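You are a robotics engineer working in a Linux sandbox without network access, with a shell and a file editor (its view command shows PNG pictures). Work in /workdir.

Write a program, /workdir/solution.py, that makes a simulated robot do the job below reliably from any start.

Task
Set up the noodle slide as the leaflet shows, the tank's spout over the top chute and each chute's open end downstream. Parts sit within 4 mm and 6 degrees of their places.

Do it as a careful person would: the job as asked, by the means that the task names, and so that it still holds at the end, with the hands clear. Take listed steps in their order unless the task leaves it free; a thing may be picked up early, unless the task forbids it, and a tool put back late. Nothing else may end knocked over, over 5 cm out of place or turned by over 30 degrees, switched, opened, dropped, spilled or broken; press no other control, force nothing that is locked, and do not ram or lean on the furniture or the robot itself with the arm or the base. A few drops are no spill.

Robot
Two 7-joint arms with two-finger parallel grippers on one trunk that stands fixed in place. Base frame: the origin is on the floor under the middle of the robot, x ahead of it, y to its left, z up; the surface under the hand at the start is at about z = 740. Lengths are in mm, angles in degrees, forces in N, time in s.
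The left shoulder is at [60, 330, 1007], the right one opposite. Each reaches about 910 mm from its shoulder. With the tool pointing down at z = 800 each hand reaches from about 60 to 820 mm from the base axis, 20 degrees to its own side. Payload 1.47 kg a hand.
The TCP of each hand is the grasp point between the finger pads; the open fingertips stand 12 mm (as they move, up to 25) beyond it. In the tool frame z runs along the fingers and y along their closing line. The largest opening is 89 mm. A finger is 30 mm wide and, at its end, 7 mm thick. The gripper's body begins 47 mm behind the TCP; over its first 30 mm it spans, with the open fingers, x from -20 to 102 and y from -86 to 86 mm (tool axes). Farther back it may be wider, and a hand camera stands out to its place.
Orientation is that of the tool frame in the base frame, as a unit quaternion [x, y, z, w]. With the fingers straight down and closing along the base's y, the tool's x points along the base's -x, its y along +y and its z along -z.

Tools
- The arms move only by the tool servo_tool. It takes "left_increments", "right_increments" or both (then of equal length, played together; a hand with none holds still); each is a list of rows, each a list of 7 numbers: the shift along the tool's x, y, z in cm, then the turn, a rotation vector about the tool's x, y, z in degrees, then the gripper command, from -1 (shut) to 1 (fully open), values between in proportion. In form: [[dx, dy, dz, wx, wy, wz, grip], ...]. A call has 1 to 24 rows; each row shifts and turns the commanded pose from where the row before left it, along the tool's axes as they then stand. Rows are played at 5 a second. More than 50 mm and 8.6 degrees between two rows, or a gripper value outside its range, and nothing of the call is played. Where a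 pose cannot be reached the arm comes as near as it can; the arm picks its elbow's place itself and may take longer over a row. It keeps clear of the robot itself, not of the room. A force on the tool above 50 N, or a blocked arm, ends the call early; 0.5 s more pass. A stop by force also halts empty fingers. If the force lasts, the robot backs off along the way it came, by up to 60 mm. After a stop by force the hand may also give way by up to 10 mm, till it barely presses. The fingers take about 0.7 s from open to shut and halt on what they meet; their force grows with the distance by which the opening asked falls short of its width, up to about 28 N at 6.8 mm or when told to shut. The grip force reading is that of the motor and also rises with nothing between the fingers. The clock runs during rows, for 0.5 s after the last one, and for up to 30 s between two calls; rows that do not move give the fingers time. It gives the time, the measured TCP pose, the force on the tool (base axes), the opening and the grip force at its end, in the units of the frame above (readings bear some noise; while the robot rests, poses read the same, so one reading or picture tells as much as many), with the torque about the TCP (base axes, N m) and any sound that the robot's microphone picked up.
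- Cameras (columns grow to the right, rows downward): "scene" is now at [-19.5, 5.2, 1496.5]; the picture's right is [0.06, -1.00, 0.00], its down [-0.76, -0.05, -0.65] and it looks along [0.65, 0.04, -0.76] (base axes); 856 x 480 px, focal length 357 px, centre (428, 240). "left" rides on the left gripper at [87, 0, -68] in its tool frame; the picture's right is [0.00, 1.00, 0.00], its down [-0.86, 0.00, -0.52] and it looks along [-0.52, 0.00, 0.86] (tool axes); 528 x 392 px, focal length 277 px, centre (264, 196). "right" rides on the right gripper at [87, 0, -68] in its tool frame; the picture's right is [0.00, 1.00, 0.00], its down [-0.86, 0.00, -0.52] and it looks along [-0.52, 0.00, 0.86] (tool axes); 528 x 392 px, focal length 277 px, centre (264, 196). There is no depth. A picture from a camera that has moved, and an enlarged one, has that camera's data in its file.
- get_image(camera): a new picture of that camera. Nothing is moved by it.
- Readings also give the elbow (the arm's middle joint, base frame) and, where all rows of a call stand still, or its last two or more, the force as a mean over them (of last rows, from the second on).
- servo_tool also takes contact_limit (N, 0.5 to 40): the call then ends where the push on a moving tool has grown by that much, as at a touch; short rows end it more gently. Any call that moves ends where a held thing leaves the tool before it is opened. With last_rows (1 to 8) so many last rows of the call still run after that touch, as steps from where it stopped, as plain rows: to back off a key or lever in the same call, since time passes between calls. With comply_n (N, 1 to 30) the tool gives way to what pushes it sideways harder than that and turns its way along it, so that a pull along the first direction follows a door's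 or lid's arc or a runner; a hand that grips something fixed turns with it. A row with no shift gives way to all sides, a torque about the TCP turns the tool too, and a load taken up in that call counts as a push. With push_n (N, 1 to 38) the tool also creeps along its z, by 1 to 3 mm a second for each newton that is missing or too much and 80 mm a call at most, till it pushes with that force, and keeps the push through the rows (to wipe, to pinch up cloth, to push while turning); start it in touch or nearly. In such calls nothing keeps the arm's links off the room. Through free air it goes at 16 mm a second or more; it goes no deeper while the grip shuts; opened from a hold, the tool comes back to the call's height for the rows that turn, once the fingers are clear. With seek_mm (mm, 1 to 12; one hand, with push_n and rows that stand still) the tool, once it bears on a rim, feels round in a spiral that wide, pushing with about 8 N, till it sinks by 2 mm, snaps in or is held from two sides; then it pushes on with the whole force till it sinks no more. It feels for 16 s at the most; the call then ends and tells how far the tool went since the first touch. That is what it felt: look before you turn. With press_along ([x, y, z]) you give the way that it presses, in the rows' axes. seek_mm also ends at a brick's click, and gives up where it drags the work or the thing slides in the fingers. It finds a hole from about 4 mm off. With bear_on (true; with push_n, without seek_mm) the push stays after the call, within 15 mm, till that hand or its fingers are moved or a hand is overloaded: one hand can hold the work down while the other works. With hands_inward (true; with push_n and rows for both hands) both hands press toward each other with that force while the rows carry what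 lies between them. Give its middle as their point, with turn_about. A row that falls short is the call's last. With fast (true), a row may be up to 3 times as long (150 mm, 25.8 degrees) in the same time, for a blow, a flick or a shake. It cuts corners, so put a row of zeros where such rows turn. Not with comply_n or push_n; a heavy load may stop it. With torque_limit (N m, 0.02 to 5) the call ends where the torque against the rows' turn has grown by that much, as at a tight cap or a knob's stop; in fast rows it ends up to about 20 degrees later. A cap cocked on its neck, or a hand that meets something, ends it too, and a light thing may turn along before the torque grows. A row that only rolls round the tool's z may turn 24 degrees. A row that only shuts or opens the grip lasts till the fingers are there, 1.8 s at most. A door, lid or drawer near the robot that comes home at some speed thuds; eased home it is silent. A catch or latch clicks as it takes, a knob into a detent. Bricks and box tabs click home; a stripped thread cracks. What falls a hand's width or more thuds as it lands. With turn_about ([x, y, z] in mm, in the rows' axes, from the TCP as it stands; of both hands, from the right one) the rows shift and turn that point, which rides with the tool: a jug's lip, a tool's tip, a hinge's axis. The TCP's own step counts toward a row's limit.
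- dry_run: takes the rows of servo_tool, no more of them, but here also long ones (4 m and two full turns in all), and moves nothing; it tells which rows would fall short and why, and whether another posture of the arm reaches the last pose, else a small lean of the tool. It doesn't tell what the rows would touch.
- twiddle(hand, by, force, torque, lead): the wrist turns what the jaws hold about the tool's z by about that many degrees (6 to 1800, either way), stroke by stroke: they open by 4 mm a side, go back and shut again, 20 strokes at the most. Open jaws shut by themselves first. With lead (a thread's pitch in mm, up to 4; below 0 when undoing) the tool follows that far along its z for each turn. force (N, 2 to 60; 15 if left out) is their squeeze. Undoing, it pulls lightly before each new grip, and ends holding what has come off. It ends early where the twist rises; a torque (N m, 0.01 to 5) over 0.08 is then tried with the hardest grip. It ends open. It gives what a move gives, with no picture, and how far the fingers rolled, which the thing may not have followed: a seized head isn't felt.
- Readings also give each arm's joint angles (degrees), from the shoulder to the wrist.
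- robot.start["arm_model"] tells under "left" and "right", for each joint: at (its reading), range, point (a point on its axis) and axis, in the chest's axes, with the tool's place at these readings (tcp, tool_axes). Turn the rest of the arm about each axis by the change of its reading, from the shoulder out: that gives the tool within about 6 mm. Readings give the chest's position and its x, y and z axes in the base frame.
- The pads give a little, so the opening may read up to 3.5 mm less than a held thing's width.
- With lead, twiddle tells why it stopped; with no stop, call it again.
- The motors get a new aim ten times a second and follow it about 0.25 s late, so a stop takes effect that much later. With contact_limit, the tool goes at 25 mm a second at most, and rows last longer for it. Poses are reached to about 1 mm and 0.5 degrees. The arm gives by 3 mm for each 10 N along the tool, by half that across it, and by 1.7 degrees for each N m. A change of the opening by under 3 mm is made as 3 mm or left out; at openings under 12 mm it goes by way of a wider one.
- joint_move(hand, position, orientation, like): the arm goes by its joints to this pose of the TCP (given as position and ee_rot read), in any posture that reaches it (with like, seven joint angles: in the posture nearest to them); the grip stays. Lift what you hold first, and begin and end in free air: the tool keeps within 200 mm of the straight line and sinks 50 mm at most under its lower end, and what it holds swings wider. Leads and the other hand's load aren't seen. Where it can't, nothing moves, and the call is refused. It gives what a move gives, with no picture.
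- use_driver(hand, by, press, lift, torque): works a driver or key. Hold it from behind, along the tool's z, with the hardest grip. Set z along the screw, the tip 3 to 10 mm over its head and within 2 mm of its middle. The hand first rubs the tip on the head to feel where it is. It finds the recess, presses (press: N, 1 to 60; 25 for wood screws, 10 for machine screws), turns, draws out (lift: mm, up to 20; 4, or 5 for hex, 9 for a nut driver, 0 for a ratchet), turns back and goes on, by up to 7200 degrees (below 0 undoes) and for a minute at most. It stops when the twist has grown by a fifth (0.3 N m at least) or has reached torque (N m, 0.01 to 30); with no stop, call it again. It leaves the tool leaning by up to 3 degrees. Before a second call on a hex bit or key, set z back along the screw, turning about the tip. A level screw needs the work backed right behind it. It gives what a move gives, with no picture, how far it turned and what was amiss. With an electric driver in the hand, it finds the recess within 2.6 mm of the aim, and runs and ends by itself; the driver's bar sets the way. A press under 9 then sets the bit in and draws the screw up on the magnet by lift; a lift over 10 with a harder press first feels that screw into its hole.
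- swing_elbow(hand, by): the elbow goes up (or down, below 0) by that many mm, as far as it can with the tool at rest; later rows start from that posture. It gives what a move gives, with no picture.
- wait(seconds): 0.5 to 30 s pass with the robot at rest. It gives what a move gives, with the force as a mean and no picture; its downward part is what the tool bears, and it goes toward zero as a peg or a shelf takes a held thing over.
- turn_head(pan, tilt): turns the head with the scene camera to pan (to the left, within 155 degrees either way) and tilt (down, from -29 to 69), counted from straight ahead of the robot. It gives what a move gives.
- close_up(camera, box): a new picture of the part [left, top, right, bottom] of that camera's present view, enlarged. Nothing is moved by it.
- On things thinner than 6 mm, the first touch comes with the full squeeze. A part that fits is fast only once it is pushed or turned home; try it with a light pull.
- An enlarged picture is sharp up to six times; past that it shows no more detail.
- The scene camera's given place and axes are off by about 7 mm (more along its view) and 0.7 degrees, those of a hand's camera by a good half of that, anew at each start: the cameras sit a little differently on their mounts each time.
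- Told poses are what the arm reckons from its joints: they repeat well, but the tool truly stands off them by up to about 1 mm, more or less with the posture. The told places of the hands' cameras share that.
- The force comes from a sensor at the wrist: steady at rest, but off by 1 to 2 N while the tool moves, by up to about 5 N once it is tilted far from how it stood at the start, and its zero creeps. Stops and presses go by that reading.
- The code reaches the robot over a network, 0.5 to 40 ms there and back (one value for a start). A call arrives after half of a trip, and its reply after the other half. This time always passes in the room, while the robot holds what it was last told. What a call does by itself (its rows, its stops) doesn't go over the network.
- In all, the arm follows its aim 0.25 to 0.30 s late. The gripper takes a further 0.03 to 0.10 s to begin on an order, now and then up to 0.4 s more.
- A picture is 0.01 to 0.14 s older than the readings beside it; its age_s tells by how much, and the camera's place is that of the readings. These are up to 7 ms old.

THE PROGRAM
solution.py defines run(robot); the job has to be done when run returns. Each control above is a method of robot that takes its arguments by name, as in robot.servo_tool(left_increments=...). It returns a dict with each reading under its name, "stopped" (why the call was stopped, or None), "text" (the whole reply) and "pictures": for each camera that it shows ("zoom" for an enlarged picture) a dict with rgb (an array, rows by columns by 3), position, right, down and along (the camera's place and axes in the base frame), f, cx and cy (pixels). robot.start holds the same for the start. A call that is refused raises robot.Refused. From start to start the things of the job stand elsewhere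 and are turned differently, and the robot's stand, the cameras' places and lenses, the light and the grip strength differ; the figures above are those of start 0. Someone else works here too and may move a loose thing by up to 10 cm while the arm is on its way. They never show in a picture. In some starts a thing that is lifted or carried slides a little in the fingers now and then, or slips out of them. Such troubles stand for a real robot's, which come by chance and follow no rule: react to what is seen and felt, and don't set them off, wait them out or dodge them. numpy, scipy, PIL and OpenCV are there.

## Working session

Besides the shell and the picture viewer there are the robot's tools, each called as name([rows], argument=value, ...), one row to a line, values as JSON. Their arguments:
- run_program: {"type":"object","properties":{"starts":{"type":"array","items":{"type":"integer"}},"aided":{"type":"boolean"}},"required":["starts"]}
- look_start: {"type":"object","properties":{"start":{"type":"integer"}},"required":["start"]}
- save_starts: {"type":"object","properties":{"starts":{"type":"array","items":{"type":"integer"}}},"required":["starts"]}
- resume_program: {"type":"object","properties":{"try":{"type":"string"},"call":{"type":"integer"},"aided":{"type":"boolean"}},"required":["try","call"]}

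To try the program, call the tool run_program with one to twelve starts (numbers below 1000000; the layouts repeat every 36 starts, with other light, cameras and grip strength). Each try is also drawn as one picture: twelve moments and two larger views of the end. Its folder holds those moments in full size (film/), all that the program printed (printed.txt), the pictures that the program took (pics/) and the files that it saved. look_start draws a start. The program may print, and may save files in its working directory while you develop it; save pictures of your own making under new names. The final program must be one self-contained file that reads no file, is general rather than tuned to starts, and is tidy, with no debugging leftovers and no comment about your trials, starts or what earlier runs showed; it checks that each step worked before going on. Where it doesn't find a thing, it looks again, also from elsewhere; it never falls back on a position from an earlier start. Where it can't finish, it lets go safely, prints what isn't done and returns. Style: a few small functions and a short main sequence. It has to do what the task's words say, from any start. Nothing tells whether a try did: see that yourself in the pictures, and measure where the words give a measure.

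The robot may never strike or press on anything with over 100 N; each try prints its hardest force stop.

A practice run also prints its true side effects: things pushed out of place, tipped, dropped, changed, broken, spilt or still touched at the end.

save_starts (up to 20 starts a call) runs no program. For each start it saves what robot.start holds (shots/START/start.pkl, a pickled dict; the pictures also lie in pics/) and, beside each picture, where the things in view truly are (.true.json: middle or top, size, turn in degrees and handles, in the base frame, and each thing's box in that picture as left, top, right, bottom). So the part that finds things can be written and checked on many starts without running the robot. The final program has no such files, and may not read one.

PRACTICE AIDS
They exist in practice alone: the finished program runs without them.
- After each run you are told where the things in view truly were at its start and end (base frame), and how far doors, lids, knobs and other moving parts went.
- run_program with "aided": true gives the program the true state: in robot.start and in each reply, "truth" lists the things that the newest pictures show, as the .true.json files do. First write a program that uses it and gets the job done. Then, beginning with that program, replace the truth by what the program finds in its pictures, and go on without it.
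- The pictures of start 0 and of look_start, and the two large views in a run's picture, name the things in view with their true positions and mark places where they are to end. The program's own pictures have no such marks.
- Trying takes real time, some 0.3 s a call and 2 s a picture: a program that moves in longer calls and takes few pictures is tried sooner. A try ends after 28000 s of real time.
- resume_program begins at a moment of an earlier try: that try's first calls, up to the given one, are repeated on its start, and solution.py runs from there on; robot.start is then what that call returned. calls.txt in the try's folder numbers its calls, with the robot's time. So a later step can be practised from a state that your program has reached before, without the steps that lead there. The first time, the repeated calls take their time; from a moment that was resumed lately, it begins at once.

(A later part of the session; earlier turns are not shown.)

```bash
cd /workdir/dev; cat p5_bench.py
```

```text
# ---------------------------------------------------------------- knowing the table

FIXTURES = [BOARD, LEAFLET, RACK, TIN]
SEARCH_ORDER = [*FIXTURES, *CHUTES, PAIL, STRAINER, CUP, *list(POSTS.values())[::-1], TANK, LID]
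LOOKOUTS = [("right", 750, -280), ("left", 720, 480), ("right", 470, -380), ("left", 450, 520), ("left", 750, 100),
            ("right", 400, 0)]


def overlaps(thing, others):
    return np.mean(Room(others).distance(apply(thing.pose, thing.kind.spots[:, :3]), table=False) < 2) > 0.4


def resting(thing, shift):
    """The freedom of a thing that rests and may be off sideways by about that much."""
    if tilt(thing.pose) > 4:
        return shift, shift, 2, 2, 2, shift / 2
    return shift, shift, 0.5, 0, 0, shift / 2 * bool(thing.kind.period)


def tumbles(kind):
    """The ways in which a dropped part may stand, lean or lie on a level; each with all its turns about the upright."""
    if kind in CHUTES:
        leans, step = product((0, -10, 10), (0, -20, 20), [0]), 5
    elif kind in POSTS.values():
        leans, step = product((0, 15, 40, 60, 72, 82, 90, 98, 108, 120), [0], [0]), 6
    else:
        leans, step = product((0, 10, 24, 88), [0], range(0, kind.period or 1, 45)), 15
    for pitch, roll, spin in leans:
        lean = frame(pitch=pitch, roll=roll) @ frame((0, 0, -kind.height / 2), spin)
        lean = raised(lean, -apply(lean, kind.skin)[:, 2].min())
        yield [frame(yaw=yaw) @ lean for yaw in range(0, 360 if pitch or kind.period else 1, step)]


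def misplacement(thing, pose):
    """How far, in mm and in degrees, the thing is from that pose."""
    axes = (2, 0) if thing.kind.period else (2,)
    return (norm(thing.middle - Thing(thing.kind, pose).middle),
            max(angle_between(thing.pose[:3, axis], pose[:3, axis]) for axis in axes))


class Bench:
    """The robot, and what it knows of the things on the table."""

    def __init__(self, robot):
        self.robot, self.things, self.failures = robot, [], []
        self.arms = {side: Arm(robot, side) for side in ("left", "right")}
        self.camera = Camera("scene", (0.7, 0.7, 0.5, 0, 0, 0.1))
        self.camera.balance(robot.start["pictures"]["scene"])
        self.overview = None
        self.ground = []  # points where things have stood, so there is table between them

    def all(self, kind):
        return [thing for thing in self.things if thing.kind is kind]

    def others(self, thing):
        return [other for other in self.things if other is not thing]

    @property
    def board(self):
        return self.all(BOARD)[0]

    def missing(self, kind):
        return max(sum(place.kind is kind for place in PLACES), 1) - len(self.all(kind))

    def occupant(self, place):
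        """The part that sits in this place, if any."""
        for thing, board in product(self.all(place.kind), self.all(BOARD)):
            shift, turn = misplacement(thing, board.pose @ place.pose)
            if shift < 3.3 and turn < 4:
                return thing
        return None

    def seat(self, place):
        """The place's pose, following the parts that it rests on."""
        pose = self.board.pose @ place.pose
        for support in filter(self.occupant, place.on):
            top = (0, 0, support.kind.height)
            off = apply(self.occupant(support).pose, top) - apply(self.board.pose @ support.pose, top)
            pose = frame(off * (1, 1, 0) / len(place.on)) @ pose
        return pose

    def anchors(self, thing):
        """The board and the posts in it, by which a picture of this thing can be set right."""
        posts = [self.occupant(place) for place in PLACES if place.kind in POSTS.values()]
        return [self.board, *(post for post in posts if post and post is not thing and norm(post.middle - thing.middle) < 160)]

    def close_up(self, point, zoom=1000):
        """A part of the scene camera's view, with zoom as its focal length."""
        half = self.overview.size / 2 * self.overview.focal / zoom
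        centre = np.clip(self.overview.project(np.array(point, float)), half, self.overview.size - half)
        reply = self.robot.close_up(camera="scene", box=np.r_[centre - half, centre + half].astype(int).tolist())
        return View(reply["pictures"]["zoom"], self.camera, np.vstack([arm.shadow() for arm in self.arms.values()]))

    def tiles(self):
        return [self.close_up((x, y, z)) for (x, z), y in product(((430, TABLE), (780, 840)), (-390, 60, 510))]

    def park(self):
        for arm in self.arms.values():
            arm.park(Room(self.things))

    def lookouts(self):
        """Pictures by the hands' cameras, one place after another."""
        for side, x, y in LOOKOUTS:
            arm = self.use(self.arms[side])
            yield arm.look_from(arm.facing(np.array((x, y, TABLE)), pitch=25) @ frame((130, 0, -290)), Room(self.things))

    def use(self, arm):
        """Gets the other arm out of the way, and this one out of an awkward posture."""
        for other in self.arms.values():
            if other is not arm or abs(arm.reading("joint angles")[2]) > 80:
                other.park(Room(self.things))
        return arm

    def find_board(self):
        """The board as the head's camera shows it."""
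        loose, turns = (20, 20, 10, 1, 1, 5), [frame(yaw=yaw) for yaw in range(0, 360, 4)]
        for view in chain([self.overview], self.lookouts()):
            for pose in guesses(view, BOARD, turns, grid(300, 500, 8, (600, 60, TABLE)), 4):
                seen = refit([view], Thing(BOARD, pose), [], loose)
                seen = refit([self.close_up(seen.middle, 1300)], seen, [], loose)
                if seen.support > 0.65:
                    return seen
        raise Trouble("the board is not to be found")

    def calibrate_hands(self):
        """Learns how the hands' cameras sit on their mounts by turning each over the board."""
        board = self.board
        views = [self.use(arm).look_from(arm.facing(board.middle + (-20, 30 * arm.sign, 0), yaw * arm.sign), Room(self.things))
                 for arm in self.arms.values() for yaw in (110, 0, -110)]

        def place(x, match):
            own = x[6:15] if match.view.camera.name == "left" else x[15:24]
            return board.pose @ nudge(x[:6]), frame(own[6:]) @ match.view.told @ nudge(own[:6])

        freedom = (15, 15, 0, 0, 0, 2, *(4, 4, 4, 0.4, 0.4, 0.4, 0.7, 0.7, 0.7) * 2)
        x = solve(matches_for(views, board, []), place, freedom, (25, 16, 10, 6, 3, 2, 1.2))
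        board.pose = board.pose @ nudge(x[:6])
        self.arms["left"].camera.error, self.arms["right"].camera.error = nudge(x[6:12]), nudge(x[15:21])

    def get_ready(self):
        """Clears the view, finds the board and sets the three cameras right by it."""
        for arm in self.arms.values():
            arm.unfold()
        self.robot.turn_head(pan=0, tilt=50)
        self.overview = View(self.robot.get_image(camera="scene")["pictures"]["scene"], self.camera)
        seen = self.find_board()
        self.things = [Thing(BOARD, frame((*seen.pose[:2, 3], TABLE), heading(seen.pose[:3, 0])))]
        self.search(LEAFLET, [self.overview], [self.overview])
        self.calibrate_hands()
        self.camera.error = inv(self.overview.told) @ self.board.pose @ inv(seen.pose) @ self.overview.told
        self.things = [self.board]

    def footholds(self, step):
        """Free points all over the table; on the board and in the rack where they lie over those."""
        points = grid(420, 760, step, (650, 60, TABLE))
        for thing in self.things:
            near = np.flatnonzero(abs(points[:, :2] - thing.pose[:2, 3]).max(1) < thing.kind.radius)
            inside = near[Room([thing]).distance(points[near] * (1, 1, 0) + (0, 0, TABLE + 22), table=False) < 4]
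            if thing.kind in (BOARD, RACK):
                points[inside, 2] += BOARD_TOP if thing.kind is BOARD else 6
            else:
                points = np.delete(points, inside, axis=0)
        return points

    def standing(self, kind, views):
        """Guesses for a thing that stands upright."""
        turns = [frame(yaw=yaw) for yaw in range(0, kind.period or 1, 6)]
        step, gap = (4, 3) if kind.radius < 50 else (6, 5)
        footholds, count = self.footholds(step), 8 if kind.period else 5
        for view in views:
            for pose in guesses(view, kind, turns, footholds, count, self.things, gap):
                if kind in CHUTES:
                    fine = [frame(yaw=heading(pose[:3, 0]) + yaw + flip) for yaw in range(-6, 7, 2) for flip in (0, 180)]
                    yield from guesses(view, kind, fine, np.float32(apply(pose, grid(45, 7.5, 2.5))), 2, gap=2.5)
                else:
                    yield pose

    def fallen(self, kind, views):
        """Guesses for a part that has come down on the table, the board or the rack."""
        tops = [apply(thing.pose, grid(*thing.kind.solids[0].half[:2], 5, (0, 0, thing.kind.height)))
                for thing in self.all(BOARD) + self.all(RACK)]
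        levels = np.float32(np.vstack([grid(330, 720, 5, (560, 60, TABLE)), *tops]))
        poses = [pose for view, turns in product(views, tumbles(kind))
                 for pose in guesses(view, kind, turns, levels, 3, self.things, 3)]

        def agreement(pose):
            return sum(rough_scores(view, kind, frame(-pose[:3, 3]) @ pose, pose[None, :3, 3], 3)[0] for view in views)

        poses = {pose.round(1).tobytes(): pose for pose in poses if not overlaps(Thing(kind, pose), self.things)}
        return sorted(poses.values(), key=agreement)[-20:]

    def search(self, kind, views, fresh, fallen=False):
        """Looks for missing things of this kind in the fresh pictures, and judges them by all."""
        freedom = (8, 8, 6, 6, 6, 6) if fallen else (8, 8, 0.3, 0, 0, 5 * bool(kind.period))
        while self.missing(kind):
            dimmed = {view: view.without(self.all(kind)) if self.all(kind) else view for view in views}
            poses = list((self.fallen if fallen else self.standing)(kind, [dimmed[view] for view in fresh]))
            poses += [board.pose @ place.pose for board in self.all(BOARD) for place in PLACES if place.kind is kind]
            found = [refit(list(dimmed.values()), Thing(kind, pose), self.things, freedom, (12, 8, 4, 2, 1.2)[not fallen:])
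                     for pose in poses if not overlaps(Thing(kind, pose), self.things)]
            best = max((thing for thing in found if not overlaps(thing, self.things)), key=lambda t: t.certainty, default=None)
            if best is None or best.certainty < (0.33 if fallen or kind in FIXTURES else 0.45):
                return
            self.things.append(best)

    def check(self, views):
        """Forgets the things that are no longer where they were; one that bears another is judged by that."""
        places = {self.occupant(place): place for place in PLACES}
        for thing in sorted(self.things, key=lambda thing: -thing.pose[2, 3]):
            if any(places.get(thing) in place.on for part, place in places.items() if part in self.things):
                continue
            seen = refit(views, thing, self.others(thing), resting(thing, 4), (5, 3, 2, 1.2))
            if seen.in_sight >= 40 and seen.likeness < 0.25:
                self.things.remove(thing)
            elif seen.certainty > 0.5 and norm(seen.middle - thing.middle) > 3.5:
                thing.pose = seen.pose

    def survey(self, views=()):
        """Brings the knowledge of the table up to date, looking from further places while a part is missing."""
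        self.park()
        tiles = self.tiles()
        views = [*tiles, *views]
        self.check(tiles)
        for fresh in chain([views[:]], ([view] for view in self.lookouts())):
            views += [view for view in fresh if view not in views]
            for kind in filter(self.missing, SEARCH_ORDER):
                self.search(kind, views, fresh)
            if not any(self.missing(kind) for kind in SEARCH_ORDER if kind is not TIN):
                break
        for kind in GRIPS:
            self.search(kind, views, views, fallen=True)
        if not self.all(BOARD):
            raise Trouble("the board is not to be found")
        self.ground += [thing.pose[:2, 3] for thing in self.things]
```

```bash
cd /workdir/dev; cat cx.sh; grep -n "MOVE\|PRINT" ../runs/014_start15/log.txt | cut -c1-200 | tail -22
```

```text
# cx.sh run from to : compact log between calls
awk -v a=$2 -v b=$3 '/^  c[0-9]+ /{n=substr($1,2)+0} n>=a && n<=b' /workdir/runs/$1/log.txt | grep -v "get_image\|close_up\|wait n=0" | sed -E "s/ +/ /g; s/stopped in (row [0-9]+) \([a-z ]*\): the (.{25}).*/\1 \2/; s/ bamboo//g; s/\.0([,)])/\1/g; s/servo //" | { if [ -n "$4" ]; then cat; else sed -E 's/ q \[[^]]*\]//'; fi; } | cut -c1-230
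235:PRINT dropped cup
249:MOVE cup right cost 2 sink 5 [  32.  399. -217.   13.   -0.    0.] [567.8  82.1 764. ] cpu 34
309:MOVE cup right cost 3 sink 5 [  16.  334. -217.   29.   -0.    0.] [569.9   8.1 764. ] cpu 35
357:MOVE short post right cost 0 sink 18 [  -9.  621. -197.   -6.   -0.    0.] [507.6 -47.8 746. ] cpu 37
405:MOVE medium post right cost 26 sink 18 [  -3.  583. -147.   78.   12.    0.] [623.2 -69.4 746. ] cpu 41
462:MOVE medium post right cost 27 sink 18 [   2.  577. -147.   28.   12.    0.] [553.3 -71.4 746. ] cpu 43
521:MOVE long post right cost 25 sink 18 [   9.  630. -103.   51.   -0.    0.] [630.6 -14.1 746. ] cpu 46
548:PRINT dropped long post
561:MOVE long post right cost 26 sink 18 [   5.  629. -103.  -65.   -0.    0.] [630.6 -14.1 746. ] cpu 48
611:MOVE long post right cost 22 sink 18 [   9.  626. -104.    6.   25.    0.] [626.5 125.8 746. ] cpu 49
663:MOVE longest post right cost 28 sink 18 [  0. 628. -62.  -0.  25.   0.] [623.8 215.8 746. ] cpu 51
690:PRINT dropped longest post
704:MOVE longest post right cost 34 sink 18 [  0. 628. -62.  30.  25.   0.] [623.8 215.8 746. ] cpu 52
760:MOVE short post right cost 38 sink 18 [  -6.  751. -197.    6.   12.    0.] [503.4  92.2 746. ] cpu 53
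819:MOVE long chute left cost 3 sink 10.0 [   6.  494. -220.   -4.   -0.    0.] [505.5  21.9 824. ] cpu 58
903:MOVE long chute left cost 5 sink 10.0 [ -35.  542. -145.  -53.    0.    0.] [505.5  21.9 824. ] cpu 61
978:MOVE long chute right cost 5 sink 10.0 [  38.  570. -145.   54.   -0.    0.] [505.5  21.9 824. ] cpu 63
1059:PRINT the long chute did not stay
1076:MOVE long chute left cost 40 sink 10.0 [  -3.  503. -220.    6.   -0.   -8.] [505.5  21.9 824. ] cpu 80
1236:PRINT stopped in row 2 (left hand): the held thing left the tool; the commanded pose is now the measured one
1295:PRINT no cup is to be found
1344:PRINT Not in place: cup, cup, medium post, long chute, short chute, long chute, tank, lid
```

```bash
cd /workdir/dev; cat p3_arm.py p4_plan.py
```

```text
# ---------------------------------------------------------------- the arms

UPPER_ARM, FOREARM, WRIST_BACK, WRIST_ASIDE, WIDEST = 297.7, 351.2, 247.0, 76.0, 89.0
HOVER = 70.0


class Trouble(Exception):
    """A step did not go as planned."""


def tool(at, yaw=0, pitch=0, roll=0):
    """Fingers down and the camera toward yaw; pitch swings the fingers toward the camera's side."""
    return frame(at, yaw, -pitch, 180 + roll)


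def fingertip(opening):
    """How far the fingers reach beyond the TCP."""
    return np.sqrt(55 ** 2 - (opening / 2 - 9) ** 2) - 29.9


def hand_balls(opening, tip):
    """Spheres (x, y, z, radius) that make up the hand, in the tool's frame."""
    finger = [(x, 3.5, -3.5, 3.5) for x in (-12.5, -6, 0, 6, 12.5)]
    finger += [(x, 6.5, z, 6.5) for x, z in product((-9.5, 0, 9.5), (-14, -24, -34))]
    finger += [(x, y, z, 12) for x in (-6, 6) for y, z in ((12, -46), (20, -60), (29, -74))]
    finger = np.add(finger, (0, opening / 2, tip, 0))
    body = [(0, y, -67, 20) for y in (-32, -16, 0, 16, 32)] + [(0, y, z, 38) for y in (-14, 14) for z in (-100, -130)]
    body += [(0, 0, z, 48) for z in (-170, -205, -240)] + [(90, 0, -78, 26), (68, 0, -115, 20), (48, 0, -148, 22)]
    return np.vstack([finger, finger * (1, -1, 1, 1), body])


class Arm:
    def __init__(self, robot, side):
        self.robot, self.side, self.reply = robot, side, robot.start
        self.sign = 1 if side == "left" else -1
        self.shoulder = np.array([60.0, 330 * self.sign, 1007])
        self.rest = tool((230, 680 * self.sign, 1150), 64 * self.sign)
        self.camera = Camera(side, (1.5, 1.5, 1, 0.2, 0.2, 0.2))
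        self.camera.balance(robot.start["pictures"][side])
        self.error = np.eye(4)  # from where the arm tells it is to where it is
        self.grip = 1.0
        self.load, self.held = None, None  # the thing it has taken, and that thing's pose in the tool's frame

    def reading(self, name):
        return np.array(self.reply[f"{self.side}_{name}"])

    @property
    def pose(self):
        told = frame(self.reading("position"))
        told[:3, :3] = Rotation.from_quat(self.reading("ee_rot")).as_matrix()
        return self.error @ told

    @property
    def opening(self):
        return float(self.reading("gripper_width"))

    @property
    def holding(self):
        return self.grip == -1 and self.opening > 3

    def wrist(self, poses):
        """Where the wrist stands from the shoulder, and the hand's twist from its middle position."""
        x, z = poses[..., :3, 0], poses[..., :3, 2]
        back = poses[..., :3, 3] - WRIST_BACK * z - self.shoulder
        out = unit(back * (1, 1, 0))
        aside = unit(out - z * (out * z).sum(-1, keepdims=True))
        twist = np.arctan2((np.cross(aside, x) * z).sum(-1), (aside * x).sum(-1))
        return back - WRIST_ASIDE * aside, np.degrees(twist)

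    def elbow(self, wrist):
        """Where the raised elbow stands from the shoulder."""
        span = np.clip(norm(wrist, axis=-1, keepdims=True), 60, 648)
        along = (span ** 2 + UPPER_ARM ** 2 - FOREARM ** 2) / (2 * span)
        way = unit(wrist)
        return way * along + unit((0, 0, 1) - way * way[..., 2:]) * np.sqrt(UPPER_ARM ** 2 - along ** 2)

    def strain(self, poses):
        """How awkward each pose is; endless if it is out of reach."""
        wrist, twist = self.wrist(poses)
        span, out = norm(wrist, axis=-1), unit(wrist * (1, 1, 0))
        across = -self.sign * np.degrees(np.arctan2(wrist[..., 1], wrist[..., 0]))
        sideways = abs(np.cross(out, poses[..., :3, 2])[..., 2])
        cost = (0.05 * abs(twist) + 0.4 * np.maximum(abs(twist) - 100, 0) + 15 * sideways + 0.5 * np.maximum(across - 40, 0)
                + 0.3 * np.maximum(span - 600, 0) + 0.3 * np.maximum(200 - span, 0))
        return np.where((span < 642) & (span > 140) & (wrist[..., 0] > 0) & (abs(twist) < 140) & (across < 65), cost, np.inf)

    def balls(self, poses, opening, tip=None):
        """The spheres of the hand and the forearm at each pose."""
        hand = hand_balls(opening, fingertip(opening) if tip is None else tip)
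        wrist = self.wrist(poses)[0][:, None]
        forearm = self.shoulder + wrist + (self.elbow(wrist) - wrist) * np.linspace(0, 1, 6)[:, None]
        centres = np.concatenate([apply_all(poses, hand[:, :3]), forearm], axis=1)
        return np.dstack([centres, np.tile(np.r_[hand[:, 3], [58] * 6], (len(poses), 1))])

    def shadow(self):
        """The spheres of the whole arm as it stands."""
        joints = [self.shoulder + self.wrist(self.pose)[0], self.reading("elbow"), self.shoulder]
        links = [(*point, 85) for a, b in pairwise(joints) for point in np.linspace(a, b, 6)]
        return np.vstack([self.balls(self.pose[None], self.opening)[0], links])

    def clearance(self, poses, room, opening, tip=None):
        balls = self.balls(poses, opening, tip)
        return (room.distance(balls[..., :3]).reshape(balls.shape[:2]) - balls[..., 3]).min(1)

    def polar(self, pose):
        """Bearing, distance and height from the shoulder, then yaw from that bearing, pitch and roll."""
        x, y, z = pose[:3, 3] - self.shoulder
        yaw, pitch, roll = Rotation.from_matrix(pose[:3, :3]).as_euler("ZYX", degrees=True)
        return np.array([heading((x, y)), np.hypot(x, y), z, wrap(yaw - heading((x, y))), -pitch, wrap(roll - 180)])

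    def within_reach(self, pose):
        """The pose, drawn in or pushed out as far as the arm needs."""
        out = unit((pose[:3, 3] - self.shoulder) * (1, 1, 0))
        for _ in range(4):
            span = norm(self.wrist(pose)[0])
            pose = frame(out * (np.clip(span, 140, 643) - span)) @ pose
        return pose

    def sweep(self, start, end):
        """Poses that swing round the shoulder from start to end."""
        a, b = self.polar(start), self.polar(end)
        change = abs(b - a)
        steps = max(norm(change[:3] * (max(a[1], b[1]) / 57, 1, 1)) / 40, norm([b[0] + b[3] - a[0] - a[3], *change[4:]]) / 7.5)
        path = []
        for bearing, distance, height, yaw, pitch, roll in np.linspace(a, b, 2 + int(steps))[1:]:
            at = self.shoulder + apply(frame(yaw=bearing), (distance, 0, height))
            path.append(self.within_reach(tool(at, bearing + yaw, pitch, roll)))
        return path

    def route(self, end, room, load=None, margin=35):
        """The lowest way up, across and down that keeps clear; load is points in the tool's frame."""
        start = self.pose
        for height in np.arange(max(start[2, 3], end[2, 3]), 1300, 20):
            corners = [start, raised(start, height - start[2, 3]), raised(end, height - end[2, 3]), end]
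            legs = [self.sweep(a, b) for a, b in pairwise(corners)]
            across = np.array([legs[0][-1], *legs[1]])
            gap = self.clearance(across, room, self.opening).min()
            if load is not None:
                gap = min(gap, room.distance(apply_all(across, load)).min())
            if gap > margin:
                return legs
        raise Trouble("there is no free way")

    def follow(self, path, step=48.0, **options):
        """Goes straight from pose to pose; tells whether nothing stopped it."""
        rows = []
        for a, b in pairwise([self.pose, *path]):
            change = as_six(inv(a) @ b)
            count = 1 + int(max(norm(change[:3]) / step, norm(change[3:]) / 8.4))
            for here, there in pairwise(nudge(change * i / count) for i in range(count + 1)):
                rows.append([*(as_six(inv(here) @ there) / (10, 10, 10, 1, 1, 1)).tolist(), self.grip])
        for i in range(0, len(rows), 24):
            self.reply = self.robot.servo_tool(**{f"{self.side}_increments": rows[i:i + 24]}, **options)
            if self.reply["stopped"]:
                return False
        return True

    def move(self, path, **options):
        if not self.follow(path, **options):
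            raise Trouble(self.reply["stopped"])
        if norm(self.pose[:3, 3] - path[-1][:3, 3]) > 8:
            raise Trouble(f"the {self.side} arm fell short")

    def travel(self, end, room, load=None, margin=35):
        for leg in self.route(end, room, load, margin):
            if norm(as_six(inv(self.pose) @ leg[-1])) > 2:
                self.move(leg)

    def settle(self, pose):
        """Brings the load to that pose, taking out what error is left after a move."""
        for _ in range(4):
            if norm(as_six(inv(self.pose @ self.held) @ pose) * (1, 1, 0.3, 1, 1, 1)) < 0.5:
                break
            self.move([pose @ inv(self.held)] * 2, step=12)

    def open_to(self, opening):
        self.grip = float(np.clip(2 * opening / WIDEST - 1, -1, 1))
        self.follow([self.pose])

    def rise(self):
        self.follow([self.within_reach(raised(self.pose, height)) for height in (8, 18, 30, 45, HOVER)])

    def unfold(self):
        """Goes from any posture to the rest, with the elbow up and every joint near its middle."""
        if self.pose[2, 3] < 1140:
            self.follow([raised(self.pose, 1180 - self.pose[2, 3])])
        self.reply = self.robot.joint_move(hand=self.side, position=self.rest[:3, 3].tolist(),
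                                           orientation=Rotation.from_matrix(self.rest[:3, :3]).as_quat().tolist(),
                                           like=[-64, -15, 0, 102, 0, 93, 0])

    def park(self, room):
        self.travel(self.rest, room)
        if abs(self.reading("joint angles")[2]) > 20:
            self.unfold()

    def look(self, light=1.0):
        self.reply = self.robot.wait(seconds=0.5)
        picture = self.robot.get_image(camera=self.side)["pictures"][self.side]
        view = View(picture, self.camera, self.balls(self.pose[None], self.opening)[0])
        view.shift, view.light = self.error, light
        return view

    def look_from(self, pose, room):
        """Takes a picture from this pose, raised to well above all things."""
        pose = self.within_reach(raised(pose, max(1040 - pose[2, 3], 0)))
        while self.clearance(pose[None], room, self.opening)[0] < 40:
            pose = self.within_reach(raised(pose, 20))
        self.travel(pose, room)
        return self.look()

    def facing(self, point, yaw=0, pitch=0):
        """A tool pose at the point; yaw counts from the way there."""
        return tool(point, heading(point - self.shoulder) + yaw, pitch)


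# ---------------------------------------------------------------- the leaflet

@dataclass(eq=False)
class Place:
    """Where a part belongs in the board's frame, how far it sinks into its seat, and what it rests on."""
    kind: Kind
    pose: np.ndarray
    sink: float
    on: tuple = ()


def leaflet_steps():
    """The places in the leaflet's order; within a step the order is free."""
    foot = BOARD_TOP - 18
    black, *red, yellow_a, yellow_b, white_a, white_b = (Place(POSTS[c], frame((x, y, foot)), 18) for c, x, y in HOLES)

    def on_posts(kind, posts, yaw):
        shoulder = np.mean([post.pose[:3, 3] for post in posts], axis=0) + (0, 0, posts[0].kind.height - PEG)
        return Place(kind, frame(shoulder, yaw), PEG, posts)

    pail = Place(PAIL, frame((*PAIL_RING, BOARD_TOP)), 5)
    strainer = Place(STRAINER, raised(pail.pose, 19), 26, (pail,))
    cups = [Place(CUP, frame((*at, BOARD_TOP)), 5) for at in CUP_RINGS]
    tank = on_posts(TANK, (black,), 0)
    return [[pail], [strainer], cups, [white_a, white_b, black, yellow_a, yellow_b, *red],
            [on_posts(LONG_CHUTE, (white_a, white_b), 180)], [on_posts(SHORT_CHUTE, (yellow_a, yellow_b), -90)],
            [on_posts(LONG_CHUTE, tuple(red), 0)], [tank], [Place(LID, raised(tank.pose, 63), 7, (tank,))]]


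STEPS = leaflet_steps()
PLACES = [place for step in STEPS for place in step]


# ---------------------------------------------------------------- ways to hold the parts

@dataclass
class Grip:
    """How wide a part is between the pads, how far they open for it, and tool poses in its frame."""
    width: float
    opening: float
    holds: np.ndarray
    costs: np.ndarray


def grip_at(point, width, opening, depth, turns=(0,), rolls=(0,)):
    """The fingers reach past the point by depth or, where there is no room for that, only just."""
    holds, costs = [], []
    for turn, pitch, roll, shallow in product(turns, (0, 12, 25, 38, 55, 70, 90, 110, -15, -30, -45), rolls, (False, True)):
        back = (10 * np.sign(pitch if pitch < 60 else pitch - 90), 0, 6) if shallow else (0, 0, depth)
        holds.append(frame(yaw=turn) @ tool(point, 0, pitch, roll) @ frame(np.add(back, (0, 0, -fingertip(width)))))
        costs.append(0.3 * abs(pitch) + 1.5 * max(abs(pitch) - 30, 0) + 3 * abs(roll) + 40 * shallow)
    return Grip(width, opening, np.array(holds), np.array(costs))


GRIPS = {PAIL: grip_at((0, 47.4, 36), 7, 32, 12), STRAINER: grip_at((0, 46, 33), 19, 42, 11),
         CUP: grip_at((0, 0, 44), 55, 76, 16), LID: grip_at((0, 0, 22), 16, 40, 7.5),
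         TANK: grip_at((0, 0, 56), 52, 72, 18, range(0, 360, 15)),
         **{kind: grip_at((0, 0, 42), 44, 64, 19, (0, 180), (0, -8, 8)) for kind in CHUTES},
         **{kind: grip_at((0, 0, kind.height - 25), 24, 42, 18) for kind in POSTS.values()}}


def ways(arm, thing, others, failures=(), held=None):
    """For each hold on the thing, or the one it is held by, the best tool pose to come down to, and its cost."""
    grip = GRIPS[thing.kind]
    holds, costs = (grip.holds, grip.costs) if held is None else (inv(held)[None], [0])
    spins = np.array([frame(yaw=yaw) for yaw in range(0, 1 if thing.kind.period else 360, 15)])
    poses = (thing.pose @ spins @ holds[:, None]).reshape(-1, 4, 4)
    costs = np.maximum(arm.strain(poses), arm.strain(raised(poses, HOVER))) + np.repeat(costs, len(spins)) / 2
    for failed in failures:
        costs += 30 * (abs(poses - failed)[:, :3, :3].max((1, 2)) < 0.3) * (norm(thing.middle - failed[:3, 3]) < 130)
    tried = np.flatnonzero(np.isfinite(costs) & (poses[:, 2, 2] < -0.3))
    near = [other for other in others if norm(other.middle - thing.middle) < other.kind.radius + 450]
    gaps = np.full((2, len(poses)), -1.0)
    for gap, room in zip(gaps, (Room([thing] if held is None else []), Room(near))):
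        gap[tried] = 99
        for lift in (0, 15, 32, 50, HOVER):
            gap[tried] = np.minimum(gap[tried], arm.clearance(raised(poses[tried], lift), room, grip.opening, fingertip(grip.width)))
            tried = tried[gap[tried] > 1]
    costs += 2 * np.maximum(12 - gaps[1], 0) + 10 * np.maximum(5 - gaps[1], 0) + np.where(gaps.min(0) > 1, 0, np.inf)
    best = costs.reshape(-1, len(spins)).argmin(1) + len(spins) * np.arange(len(holds))
    return poses[best], costs[best]


@dataclass
class Move:
    """An arm takes a thing at a tool pose and brings it to a goal, where it sinks so far into its seat."""
    cost: float
    arm: Arm
    thing: Thing
    take: np.ndarray
    goal: np.ndarray
    sink: float


def join(thing, takes, leaves, goal, sink):
    """The cheapest move made of each arm's ways to take the thing and to leave it."""
    moves = []
    for arm in takes:
        costs = takes[arm][1] + leaves[arm][1]
        moves.append(Move(costs.min(), arm, thing, takes[arm][0][costs.argmin()], goal, sink))
    return min(moves, key=lambda move: move.cost)
```

```bash
cd /workdir/dev; sed -n 819,1075p ../runs/014_start15/log.txt | grep -v "get_image\|close_up\|wait n=0" | sed -E "s/ +/ /g; s/stopped in (row [0-9]+) \([a-z ]*\): the (.{25}).*/\1 \2/; s/ bamboo//g; s/\.0([,)])/\1/g; s/servo //;s/ q \[[^]]*\]//" | cut -c1-200 | head -150
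```

```text
MOVE long chute left cost 3 sink 10.0 [ 6. 494. -220. -4. -0. 0.] [505.5 21.9 824. ] cpu 58
 c554 t=674.4 n=7 r [502.2, 90.1, 1150.0] F [0.2, 0.2, -1.0] w 41.6 
 c555 t=679.8 n=24 r [377.2, -622.1, 1151.4] F [0.5, -0.2, -0.2] w 41.6 
 c556 t=681.5 n=6 r [228.5, -678.5, 1151.5] F [0.4, -0.5, -0.7] w 41.6 
 c557 t=682.3 n=1 r [230.1, -679.5, 1149.8] F [0.2, -0.5, -0.5] w 41.6 
 c558 t=683.4 n=1 l [230.5, 680.9, 1149.6] F [-0.1, 0.1, -0.1] w 64.0 
 c559 t=686.6 n=13 l [550.4, 384.6, 1150.1] F [0, 0.2, -0.4] w 64.0 
 c560 t=688.7 n=8 l [551.6, 384.9, 856.9] F [0.1, -0.2, 0.2] w 64.0 
 T [('long chute', (516, 383, 766), -178, 0)]
 T [('long chute', (464, 378, 766), -178, 0)]
 FIT80 follow_thing long chute sup 0.49 n70 [0.8] d [-5.31 -4.15 0.54 0. 0. -0.06] at [545.5 380.9 740.8] tilt 0.0 sh [0. 0. 0.]
 c563 t=693.1 n=8 l [546.3, 381.2, 787.3] F [0.1, -0.3, -0.1] w 64.0 {'contact_limit': 6} 
 FIT81 follow_thing long chute sup 0.50 n56 [0.6] d [-2.62 -0.15 2.35 0. 0. -0.11] at [542.9 380.8 743.2] tilt 0.0 sh [0. 0. 0.]
 c566 t=695.8 n=1 l [546.1, 381.1, 787.5] F [-0.1, -0.1, -0.2] w 43.6 
 c567 t=697.1 n=4 l [545.9, 381.4, 819.8] F [-0.2, -0.1, -1.0] w 43.6 
 T [('long chute', (464, 378, 799), -178, 0)]
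 T [('long chute', (464, 378, 798), -178, 0)]
 FIT82 measure_load long chute sup 0.55 n128 [0.9] d [-2.54 0.64 -1.6 0.66 -0.02 -0.23] at [540.1 380.9 777. ] tilt 0.7 sh [-0.5 -0.6 0.2]
 c571 t=700.1 n=6 l [544.9, 379.4, 1027.9] F [-0.1, 0.2, -1.3] w 43.6 
 T [('long chute', (463, 376, 1007), -178, 0)]
 c572 t=703.4 n=13 l [507.3, 17.1, 1026.6] F [-0.3, 0, -0.8] w 43.6 
 T [('long chute', (504, 99, 1006), 92, 1)]
 c573 t=704.7 n=4 l [505.5, 16.8, 888.9] F [-0.2, -0.3, -0.9] w 43.6 
 T [('long chute', (503, 99, 868), 92, 1)]
 FIT83 measure_load long chute sup 0.56 n135 [0.8] d [ 1.33 0.12 0.36 -0.25 -0.06 -0.02] at [504.9 21. 845.9] tilt 0.4 sh [-0.5 -0.6 0.2]
 c577 t=707.0 n=2 l [505.5, 18.6, 881.9] F [-0.4, -0.1, -1.3] w 43.6 
 T [('long chute', (503, 101, 861), 92, 0)]
 c578 t=708.0 n=2 l [507.6, 18.2, 882.8] F [0.1, -0.2, -0.9] w 43.6 
 T [('long chute', (504, 100, 862), 92, 1)]
 c579 t=708.9 n=2 l [505.6, 19.3, 882.6] F [-0.3, 0, -1.0] w 43.6 
 T [('long chute', (502, 101, 861), 92, 1)]
 c580 t=709.9 n=2 l [506.7, 18.2, 882.0] F [0.1, -0.1, -0.8] w 43.6 
 T [('long chute', (504, 100, 861), 92, 0)]
 FIT84 measure_load long chute sup 0.57 n138 [0.7] d [ 2.52 0.44 -0.23 -0.15 -0.2 0.14] at [506.2 19.8 839.8] tilt 0.3 sh [-0.3 -0.6 0.4]
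 c584 t=712.1 n=2 l [506.6, 20.6, 882.6] F [-0.2, -0.1, -1.2] w 43.6 
 T [('long chute', (503, 102, 862), 92, 1)]
 FIT85 measure_load long chute sup 0.54 n139 [0.7] d [ 2.91 0.46 -0.46 0.09 -0.07 0.1 ] at [505.9 19.8 840.5] tilt 0.1 sh [-0.5 -0.7 0. ]
 c588 t=714.4 n=2 l [505.3, 22.5, 881.5] F [-0.3, -0.3, -0.8] w 43.6 
 T [('long chute', (502, 104, 861), 92, 1)]
 c589 t=715.3 n=2 l [506.5, 22.3, 882.1] F [-0.1, -0.1, -1.0] w 43.6 
 T [('long chute', (503, 104, 861), 92, 1)]
 FIT86 measure_load long chute sup 0.53 n137 [0.6] d [ 2.58 0.46 -0.38 0.02 -0.18 0.03] at [505.9 19.8 840.5] tilt 0.0 sh [-0.6 -0.6 0.4]
 c593 t=717.6 n=2 l [506.6, 24.7, 881.9] F [0, -0.2, -0.9] w 43.2 
 T [('long chute', (504, 107, 861), 92, 0)]
 c594 t=718.6 n=2 l [505.6, 24.4, 881.4] F [-0.2, -0.4, -0.9] w 43.2 
 T [('long chute', (502, 107, 860), 92, 1)]
 c595 t=719.5 n=2 l [506.6, 24.2, 881.9] F [-0.1, -0.1, -0.8] w 43.2 
 T [('long chute', (503, 106, 861), 92, 1)]
 c596 t=720.5 n=2 l [505.4, 24.2, 881.7] F [0.1, -0.3, -1.1] w 43.2 
 T [('long chute', (502, 106, 861), 92, 1)]
 FIT87 measure_load long chute sup 0.52 n137 [0.7] d [ 2.68 0.64 -0.44 -0.15 -0.25 0.09] at [504.7 19.8 840. ] tilt 0.3 sh [-0.5 -0.7 0.3]
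 c600 t=722.7 n=2 l [506.3, 26.6, 881.4] F [-0.1, -0.1, -1.0] w 43.2 
 T [('long chute', (503, 109, 860), 92, 1)]
 c601 t=725.3 n=10 l [505.7, 26.8, 861.4] F [-0.2, -0.3, -0.7] w 43.2 {'contact_limit': 5} 
 T [('long chute', (502, 109, 840), 92, 1)]
 c602 t=726.2 n=1 l [505.7, 26.9, 861.4] F [-0.2, -0.3, 0.0] w 64.0 
 T [('long chute', (503, 108, 836), 92, 0)]
 c603 t=727.8 n=5 l [505.8, 26.6, 932.4] F [0.2, 0, -0.4] w 64.0 
 FIT88 transfer long chute sup 0.60 n160 [0.6] d [ 0.61 -0.92 -4.26 -0.37 -0.72 0.22] at [505.9 21.2 815.6] tilt 0.6 sh [-0.5 -0.7 0.4]
MOVE long chute left cost 5 sink 10.0 [ -35. 542. -145. -53. 0. 0.] [505.5 21.9 824. ] cpu 61
 c607 t=729.9 n=1 l [505.7, 26.3, 931.8] F [-0.1, -0.2, -0.3] w 64.0 
 c608 t=730.6 n=1 l [505.8, 22.1, 931.8] F [0.2, 0.1, 0.0] w 64.0 
 FIT89 follow_thing long chute sup 0.69 n70 [0.7] d [ 0.7 -1.53 -0.01 -0. -0. 0.02] at [506.6 19.7 815.6] tilt 0.6 sh [0. 0. 0.]
 c611 t=735.0 n=8 l [505.7, 20, 862.2] F [-0.1, -0.1, 0.0] w 64.0 {'contact_limit': 6} 
 FIT90 follow_thing long chute sup 0.72 n54 [0.7] d [-0.11 -0.18 -0.14 0. -0. 0.05] at [506.5 19.5 815.4] tilt 0.6 sh [0. 0. 0.]
 c614 t=737.7 n=1 l [505.8, 20.1, 862.5] F [0.1, 0, 0.6] w 43.6 
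 c615 t=739.0 n=4 l [506.2, 20.3, 894.5] F [0.1, 0, -0.6] w 43.6 
 T [('long chute', (503, 108, 867), 92, 0)]
 FIT91 measure_load long chute sup 0.58 n139 [0.6] d [-1.05 1. 0.73 -0.06 -0.41 0.17] at [505.8 20.9 846.7] tilt 0.4 sh [-0.5 -0.8 -0.1]
 c619 t=741.3 n=2 l [506.5, 20.4, 933.9] F [0.1, 0, -1.3] w 43.6 
 T [('long chute', (503, 108, 907), 92, 0)]
 c620 t=742.3 n=2 l [506, 20.5, 893.6] F [0.4, -0.4, -0.8] w 43.6 
 T [('long chute', (502, 108, 867), 92, 1)]
 T [('long chute', (503, 108, 868), 92, 1)]
 FIT92 measure_load long chute sup 0.56 n142 [0.6] d [ 1.48 0.51 -0.62 0.08 -0.02 -0.03] at [505.5 21.1 846.7] tilt 0.1 sh [-0.4 -0.8 0.1]
 c624 t=744.6 n=2 l [505.9, 21.4, 887.0] F [0.1, -0.2, -0.8] w 43.6 
 T [('long chute', (503, 109, 860), 91, 1)]
 T [('long chute', (503, 109, 861), 91, 1)]
 FIT93 measure_load long chute sup 0.54 n142 [0.6] d [ 2.97 0.23 -0.42 0.03 -0.15 0.01] at [505.4 19.7 839.9] tilt 0.1 sh [-0.5 -0.6 0.1]
 c628 t=746.9 n=2 l [506.2, 23.5, 886.7] F [0.1, -0.2, -0.9] w 43.6 
 T [('long chute', (502, 111, 860), 92, 1)]
 FIT94 measure_load long chute sup 0.50 n141 [0.6] d [ 2.6 0.78 -0.71 -0.07 -0.05 0.05] at [505.4 19.6 840.1] tilt 0.3 sh [-0.6 -0.5 0.2]
 c632 t=749.2 n=2 l [506.3, 25.8, 887.6] F [0, -0.2, -0.6] w 43.6 
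 T [('long chute', (503, 114, 861), 92, 0)]
 c633 t=750.1 n=2 l [506.4, 25.7, 886.1] F [0.2, -0.2, -0.5] w 43.6 
 T [('long chute', (503, 114, 860), 92, 1)]
 FIT95 measure_load long chute sup 0.53 n141 [0.7] d [ 2.96 0.58 -0.26 0.21 -0.04 0.02] at [505.9 19.7 839.7] tilt 0.0 sh [-0.4 -0.6 0.1]
 c637 t=752.4 n=2 l [505.4, 28, 886.7] F [0, 0, -0.8] w 43.6 
 T [('long chute', (503, 116, 860), 91, 1)]
 c638 t=753.4 n=2 l [506.6, 27.8, 886.1] F [-0.1, 0, -0.8] w 43.6 
 T [('long chute', (503, 116, 860), 92, 1)]
 c639 t=754.3 n=2 l [505.9, 28.6, 886.8] F [-0.2, -0.1, -0.9] w 43.6 
 T [('long chute', (502, 117, 861), 92, 1)]
 c640 t=755.2 n=2 l [505.7, 27.6, 886.5] F [0.1, 0, -1.1] w 43.6 
 T [('long chute', (502, 116, 861), 92, 1)]
 T [('long chute', (502, 116, 860), 92, 1)]
 FIT96 measure_load long chute sup 0.57 n143 [0.7] d [ 2.43 0.28 -0.11 0.05 -0.06 -0.03] at [505.4 19.7 840. ] tilt 0.1 sh [-0.4 -0.8 0.4]
 c644 t=757.5 n=2 l [505.6, 29.5, 886.1] F [-0.2, 0.1, -0.8] w 43.6 
 T [('long chute', (503, 118, 860), 91, 1)]
 c645 t=758.5 n=2 l [505.9, 30.7, 886.0] F [0.1, 0.2, -0.9] w 43.6 
 T [('long chute', (502, 119, 859), 92, 1)]
 c646 t=759.4 n=2 l [505.7, 29.5, 886.7] F [0.2, 0, -0.8] w 43.6 
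 T [('long chute', (503, 118, 861), 91, 1)]
 c647 t=762.2 n=11 l [506.5, 29.6, 865.6] F [0.2, -0.1, -0.7] w 43.6 {'contact_limit': 5} 
 T [('long chute', (503, 118, 840), 92, 1)]
 c648 t=763.1 n=1 l [506.5, 29.6, 865.7] F [0.1, -0.4, 0.0] w 64.3 
 T [('long chute', (503, 117, 835), 92, 1)]
 c649 t=764.7 n=5 l [506.9, 29.7, 936.5] F [0, 0, -0.2] w 64.3 
 FIT97 transfer long chute sup 0.57 n159 [0.6] d [ 1.05 1.11 -4.24 -0.39 0.17 0.26] at [507.2 22.9 815.1] tilt 0.2 sh [-0.8 -0.3 0. ]
MOVE long chute right cost 5 sink 10.0 [ 38. 570. -145. 54. -0. 0.] [505.5 21.9 824. ] cpu 63
 c653 t=767.8 n=6 l [506.3, 30.2, 1150.5] F [0.1, 0.3, -0.2] w 64.3 
 c654 t=773.1 n=24 l [230.7, 679.6, 1149.3] F [-0.1, 0, -0.1] w 64.3 
 c655 t=774.1 n=1 r [229.8, -679.6, 1150.2] F [0.2, -0.1, -0.4] w 63.6 
 c656 t=779.4 n=24 r [539.1, -49.1, 1151.9] F [0.4, -0.6, -0.8] w 63.6 
 c657 t=780.5 n=2 r [506.8, 23.2, 1151.7] F [0, 0.1, -0.8] w 63.6 
 c658 t=782.3 n=6 r [507.8, 23.2, 932.3] F [0, -0.4, 0.0] w 63.6 
 FIT98 follow_thing long chute sup 0.42 n74 [0.8] d [-1.11 2.43 0.07 0. 0. 0.03] at [506.1 25.3 815.2] tilt 0.2 sh [0. 0. 0.]
 c661 t=786.6 n=8 r [505.4, 24.9, 862.3] F [0.1, -0.2, -0.5] w 63.6 {'contact_limit': 6} 
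 FIT99 follow_thing long chute sup 0.76 n42 [1.] d [0.06 0.25 0.21 0. 0. 0.04] at [506.2 25.6 815.4] tilt 0.2 sh [0. 0. 0.]
 c664 t=789.4 n=1 r [505.6, 24.8, 862.7] F [0.3, -0.3, -0.4] w 43.6 
 T [('long chute', (503, 117, 835), 91, 0)]
 c665 t=790.7 n=4 r [505.6, 25.4, 893.9] F [0.3, -0.3, -1.3] w 43.6 
 T [('long chute', (504, 118, 866), 92, 0)]
 FIT100 measure_load long chute sup 0.50 n122 [0.8] d [-5.37 -0.41 0.21 -0.85 0.27 0.67] at [506.7 20.9 846.5] tilt 0.8 sh [ 1.1 -1.2 -0.4]
 c669 t=796.3 n=2 r [505.4, 25.3, 934.1] F [0.5, -0.4, -1.5] w 43.6 
 T [('long chute', (503, 118, 907), 92, 0)]
 c670 t=797.4 n=2 r [505.8, 26.8, 893.1] F [0.4, -0.1, -1.1] w 43.6 
 T [('long chute', (503, 119, 866), 92, 0)]
 FIT101 measure_load long chute sup 0.52 n126 [0.7] d [-2.74 0.33 -0.06 -0.13 0.13 -0.11] at [505.9 20.9 846.1] tilt 0.3 sh [ 0.9 -0.8 -0.3]
 c674 t=799.7 n=2 r [505.7, 28, 886.9] F [0.5, -0.5, -1.1] w 43.6 
 T [('long chute', (502, 120, 860), 92, 1)]
 FIT102 measure_load long chute sup 0.54 n125 [0.7] d [-3.04 0.88 0.1 0.09 0.14 0.1 ] at [505.7 19.7 840.2] tilt 0.2 sh [ 0.8 -0.7 -0.3]
 c678 t=802.0 n=2 r [505.6, 29.6, 886.7] F [0.5, -0.3, -1.2] w 43.6 
 T [('long chute', (502, 122, 860), 92, 1)]
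 FIT103 measure_load long chute sup 0.51 n127 [0.7] d [-2.66 0.92 -0.1 -0.04 0.1 -0.01] at [505.7 19.7 840. ] tilt 0.2 sh [ 1.1 -1. -0.3]
 c682 t=804.3 n=2 r [504.7, 31.7, 886.5] F [0.2, -0.3, -1.2] w 43.6 
 T [('long chute', (501, 124, 859), 92, 1)]
 c683 t=805.2 n=2 r [505.7, 32.5, 887.7] F [0.3, -0.2, -1.2] w 43.6 
 T [('long chute', (503, 125, 861), 91, 0)]
 c684 t=806.2 n=2 r [504.6, 31.6, 886.0] F [0.4, -0.3, -1.1] w 43.6 
 T [('long chute', (502, 124, 858), 91, 1)]
 c685 t=807.1 n=2 r [505.6, 32.2, 888.1] F [0.1, 0, -1.1] w 43.6 
 T [('long chute', (502, 125, 861), 92, 1)]
 FIT104 measure_load long chute sup 0.52 n124 [0.7] d [-3.44 1.13 0.59 -0.02 0.06 -0.05] at [505.9 19.9 840.9] tilt 0.2 sh [ 0.8 -1.1 -0.2]
 c689 t=809.5 n=2 r [505.9, 33.9, 886.6] F [0.4, -0.7, -1.2] w 43.6 
 T [('long chute', (503, 126, 859), 92, 1)]
 c690 t=810.4 n=2 r [505, 33.8, 887.1] F [0.4, -0.2, -1.5] w 43.6 
 T [('long chute', (502, 126, 860), 91, 1)]
 c691 t=811.4 n=2 r [504.8, 34.7, 886.9] F [0.9, -0.3, -1.0] w 43.6 
 T [('long chute', (502, 127, 859), 91, 0)]
```

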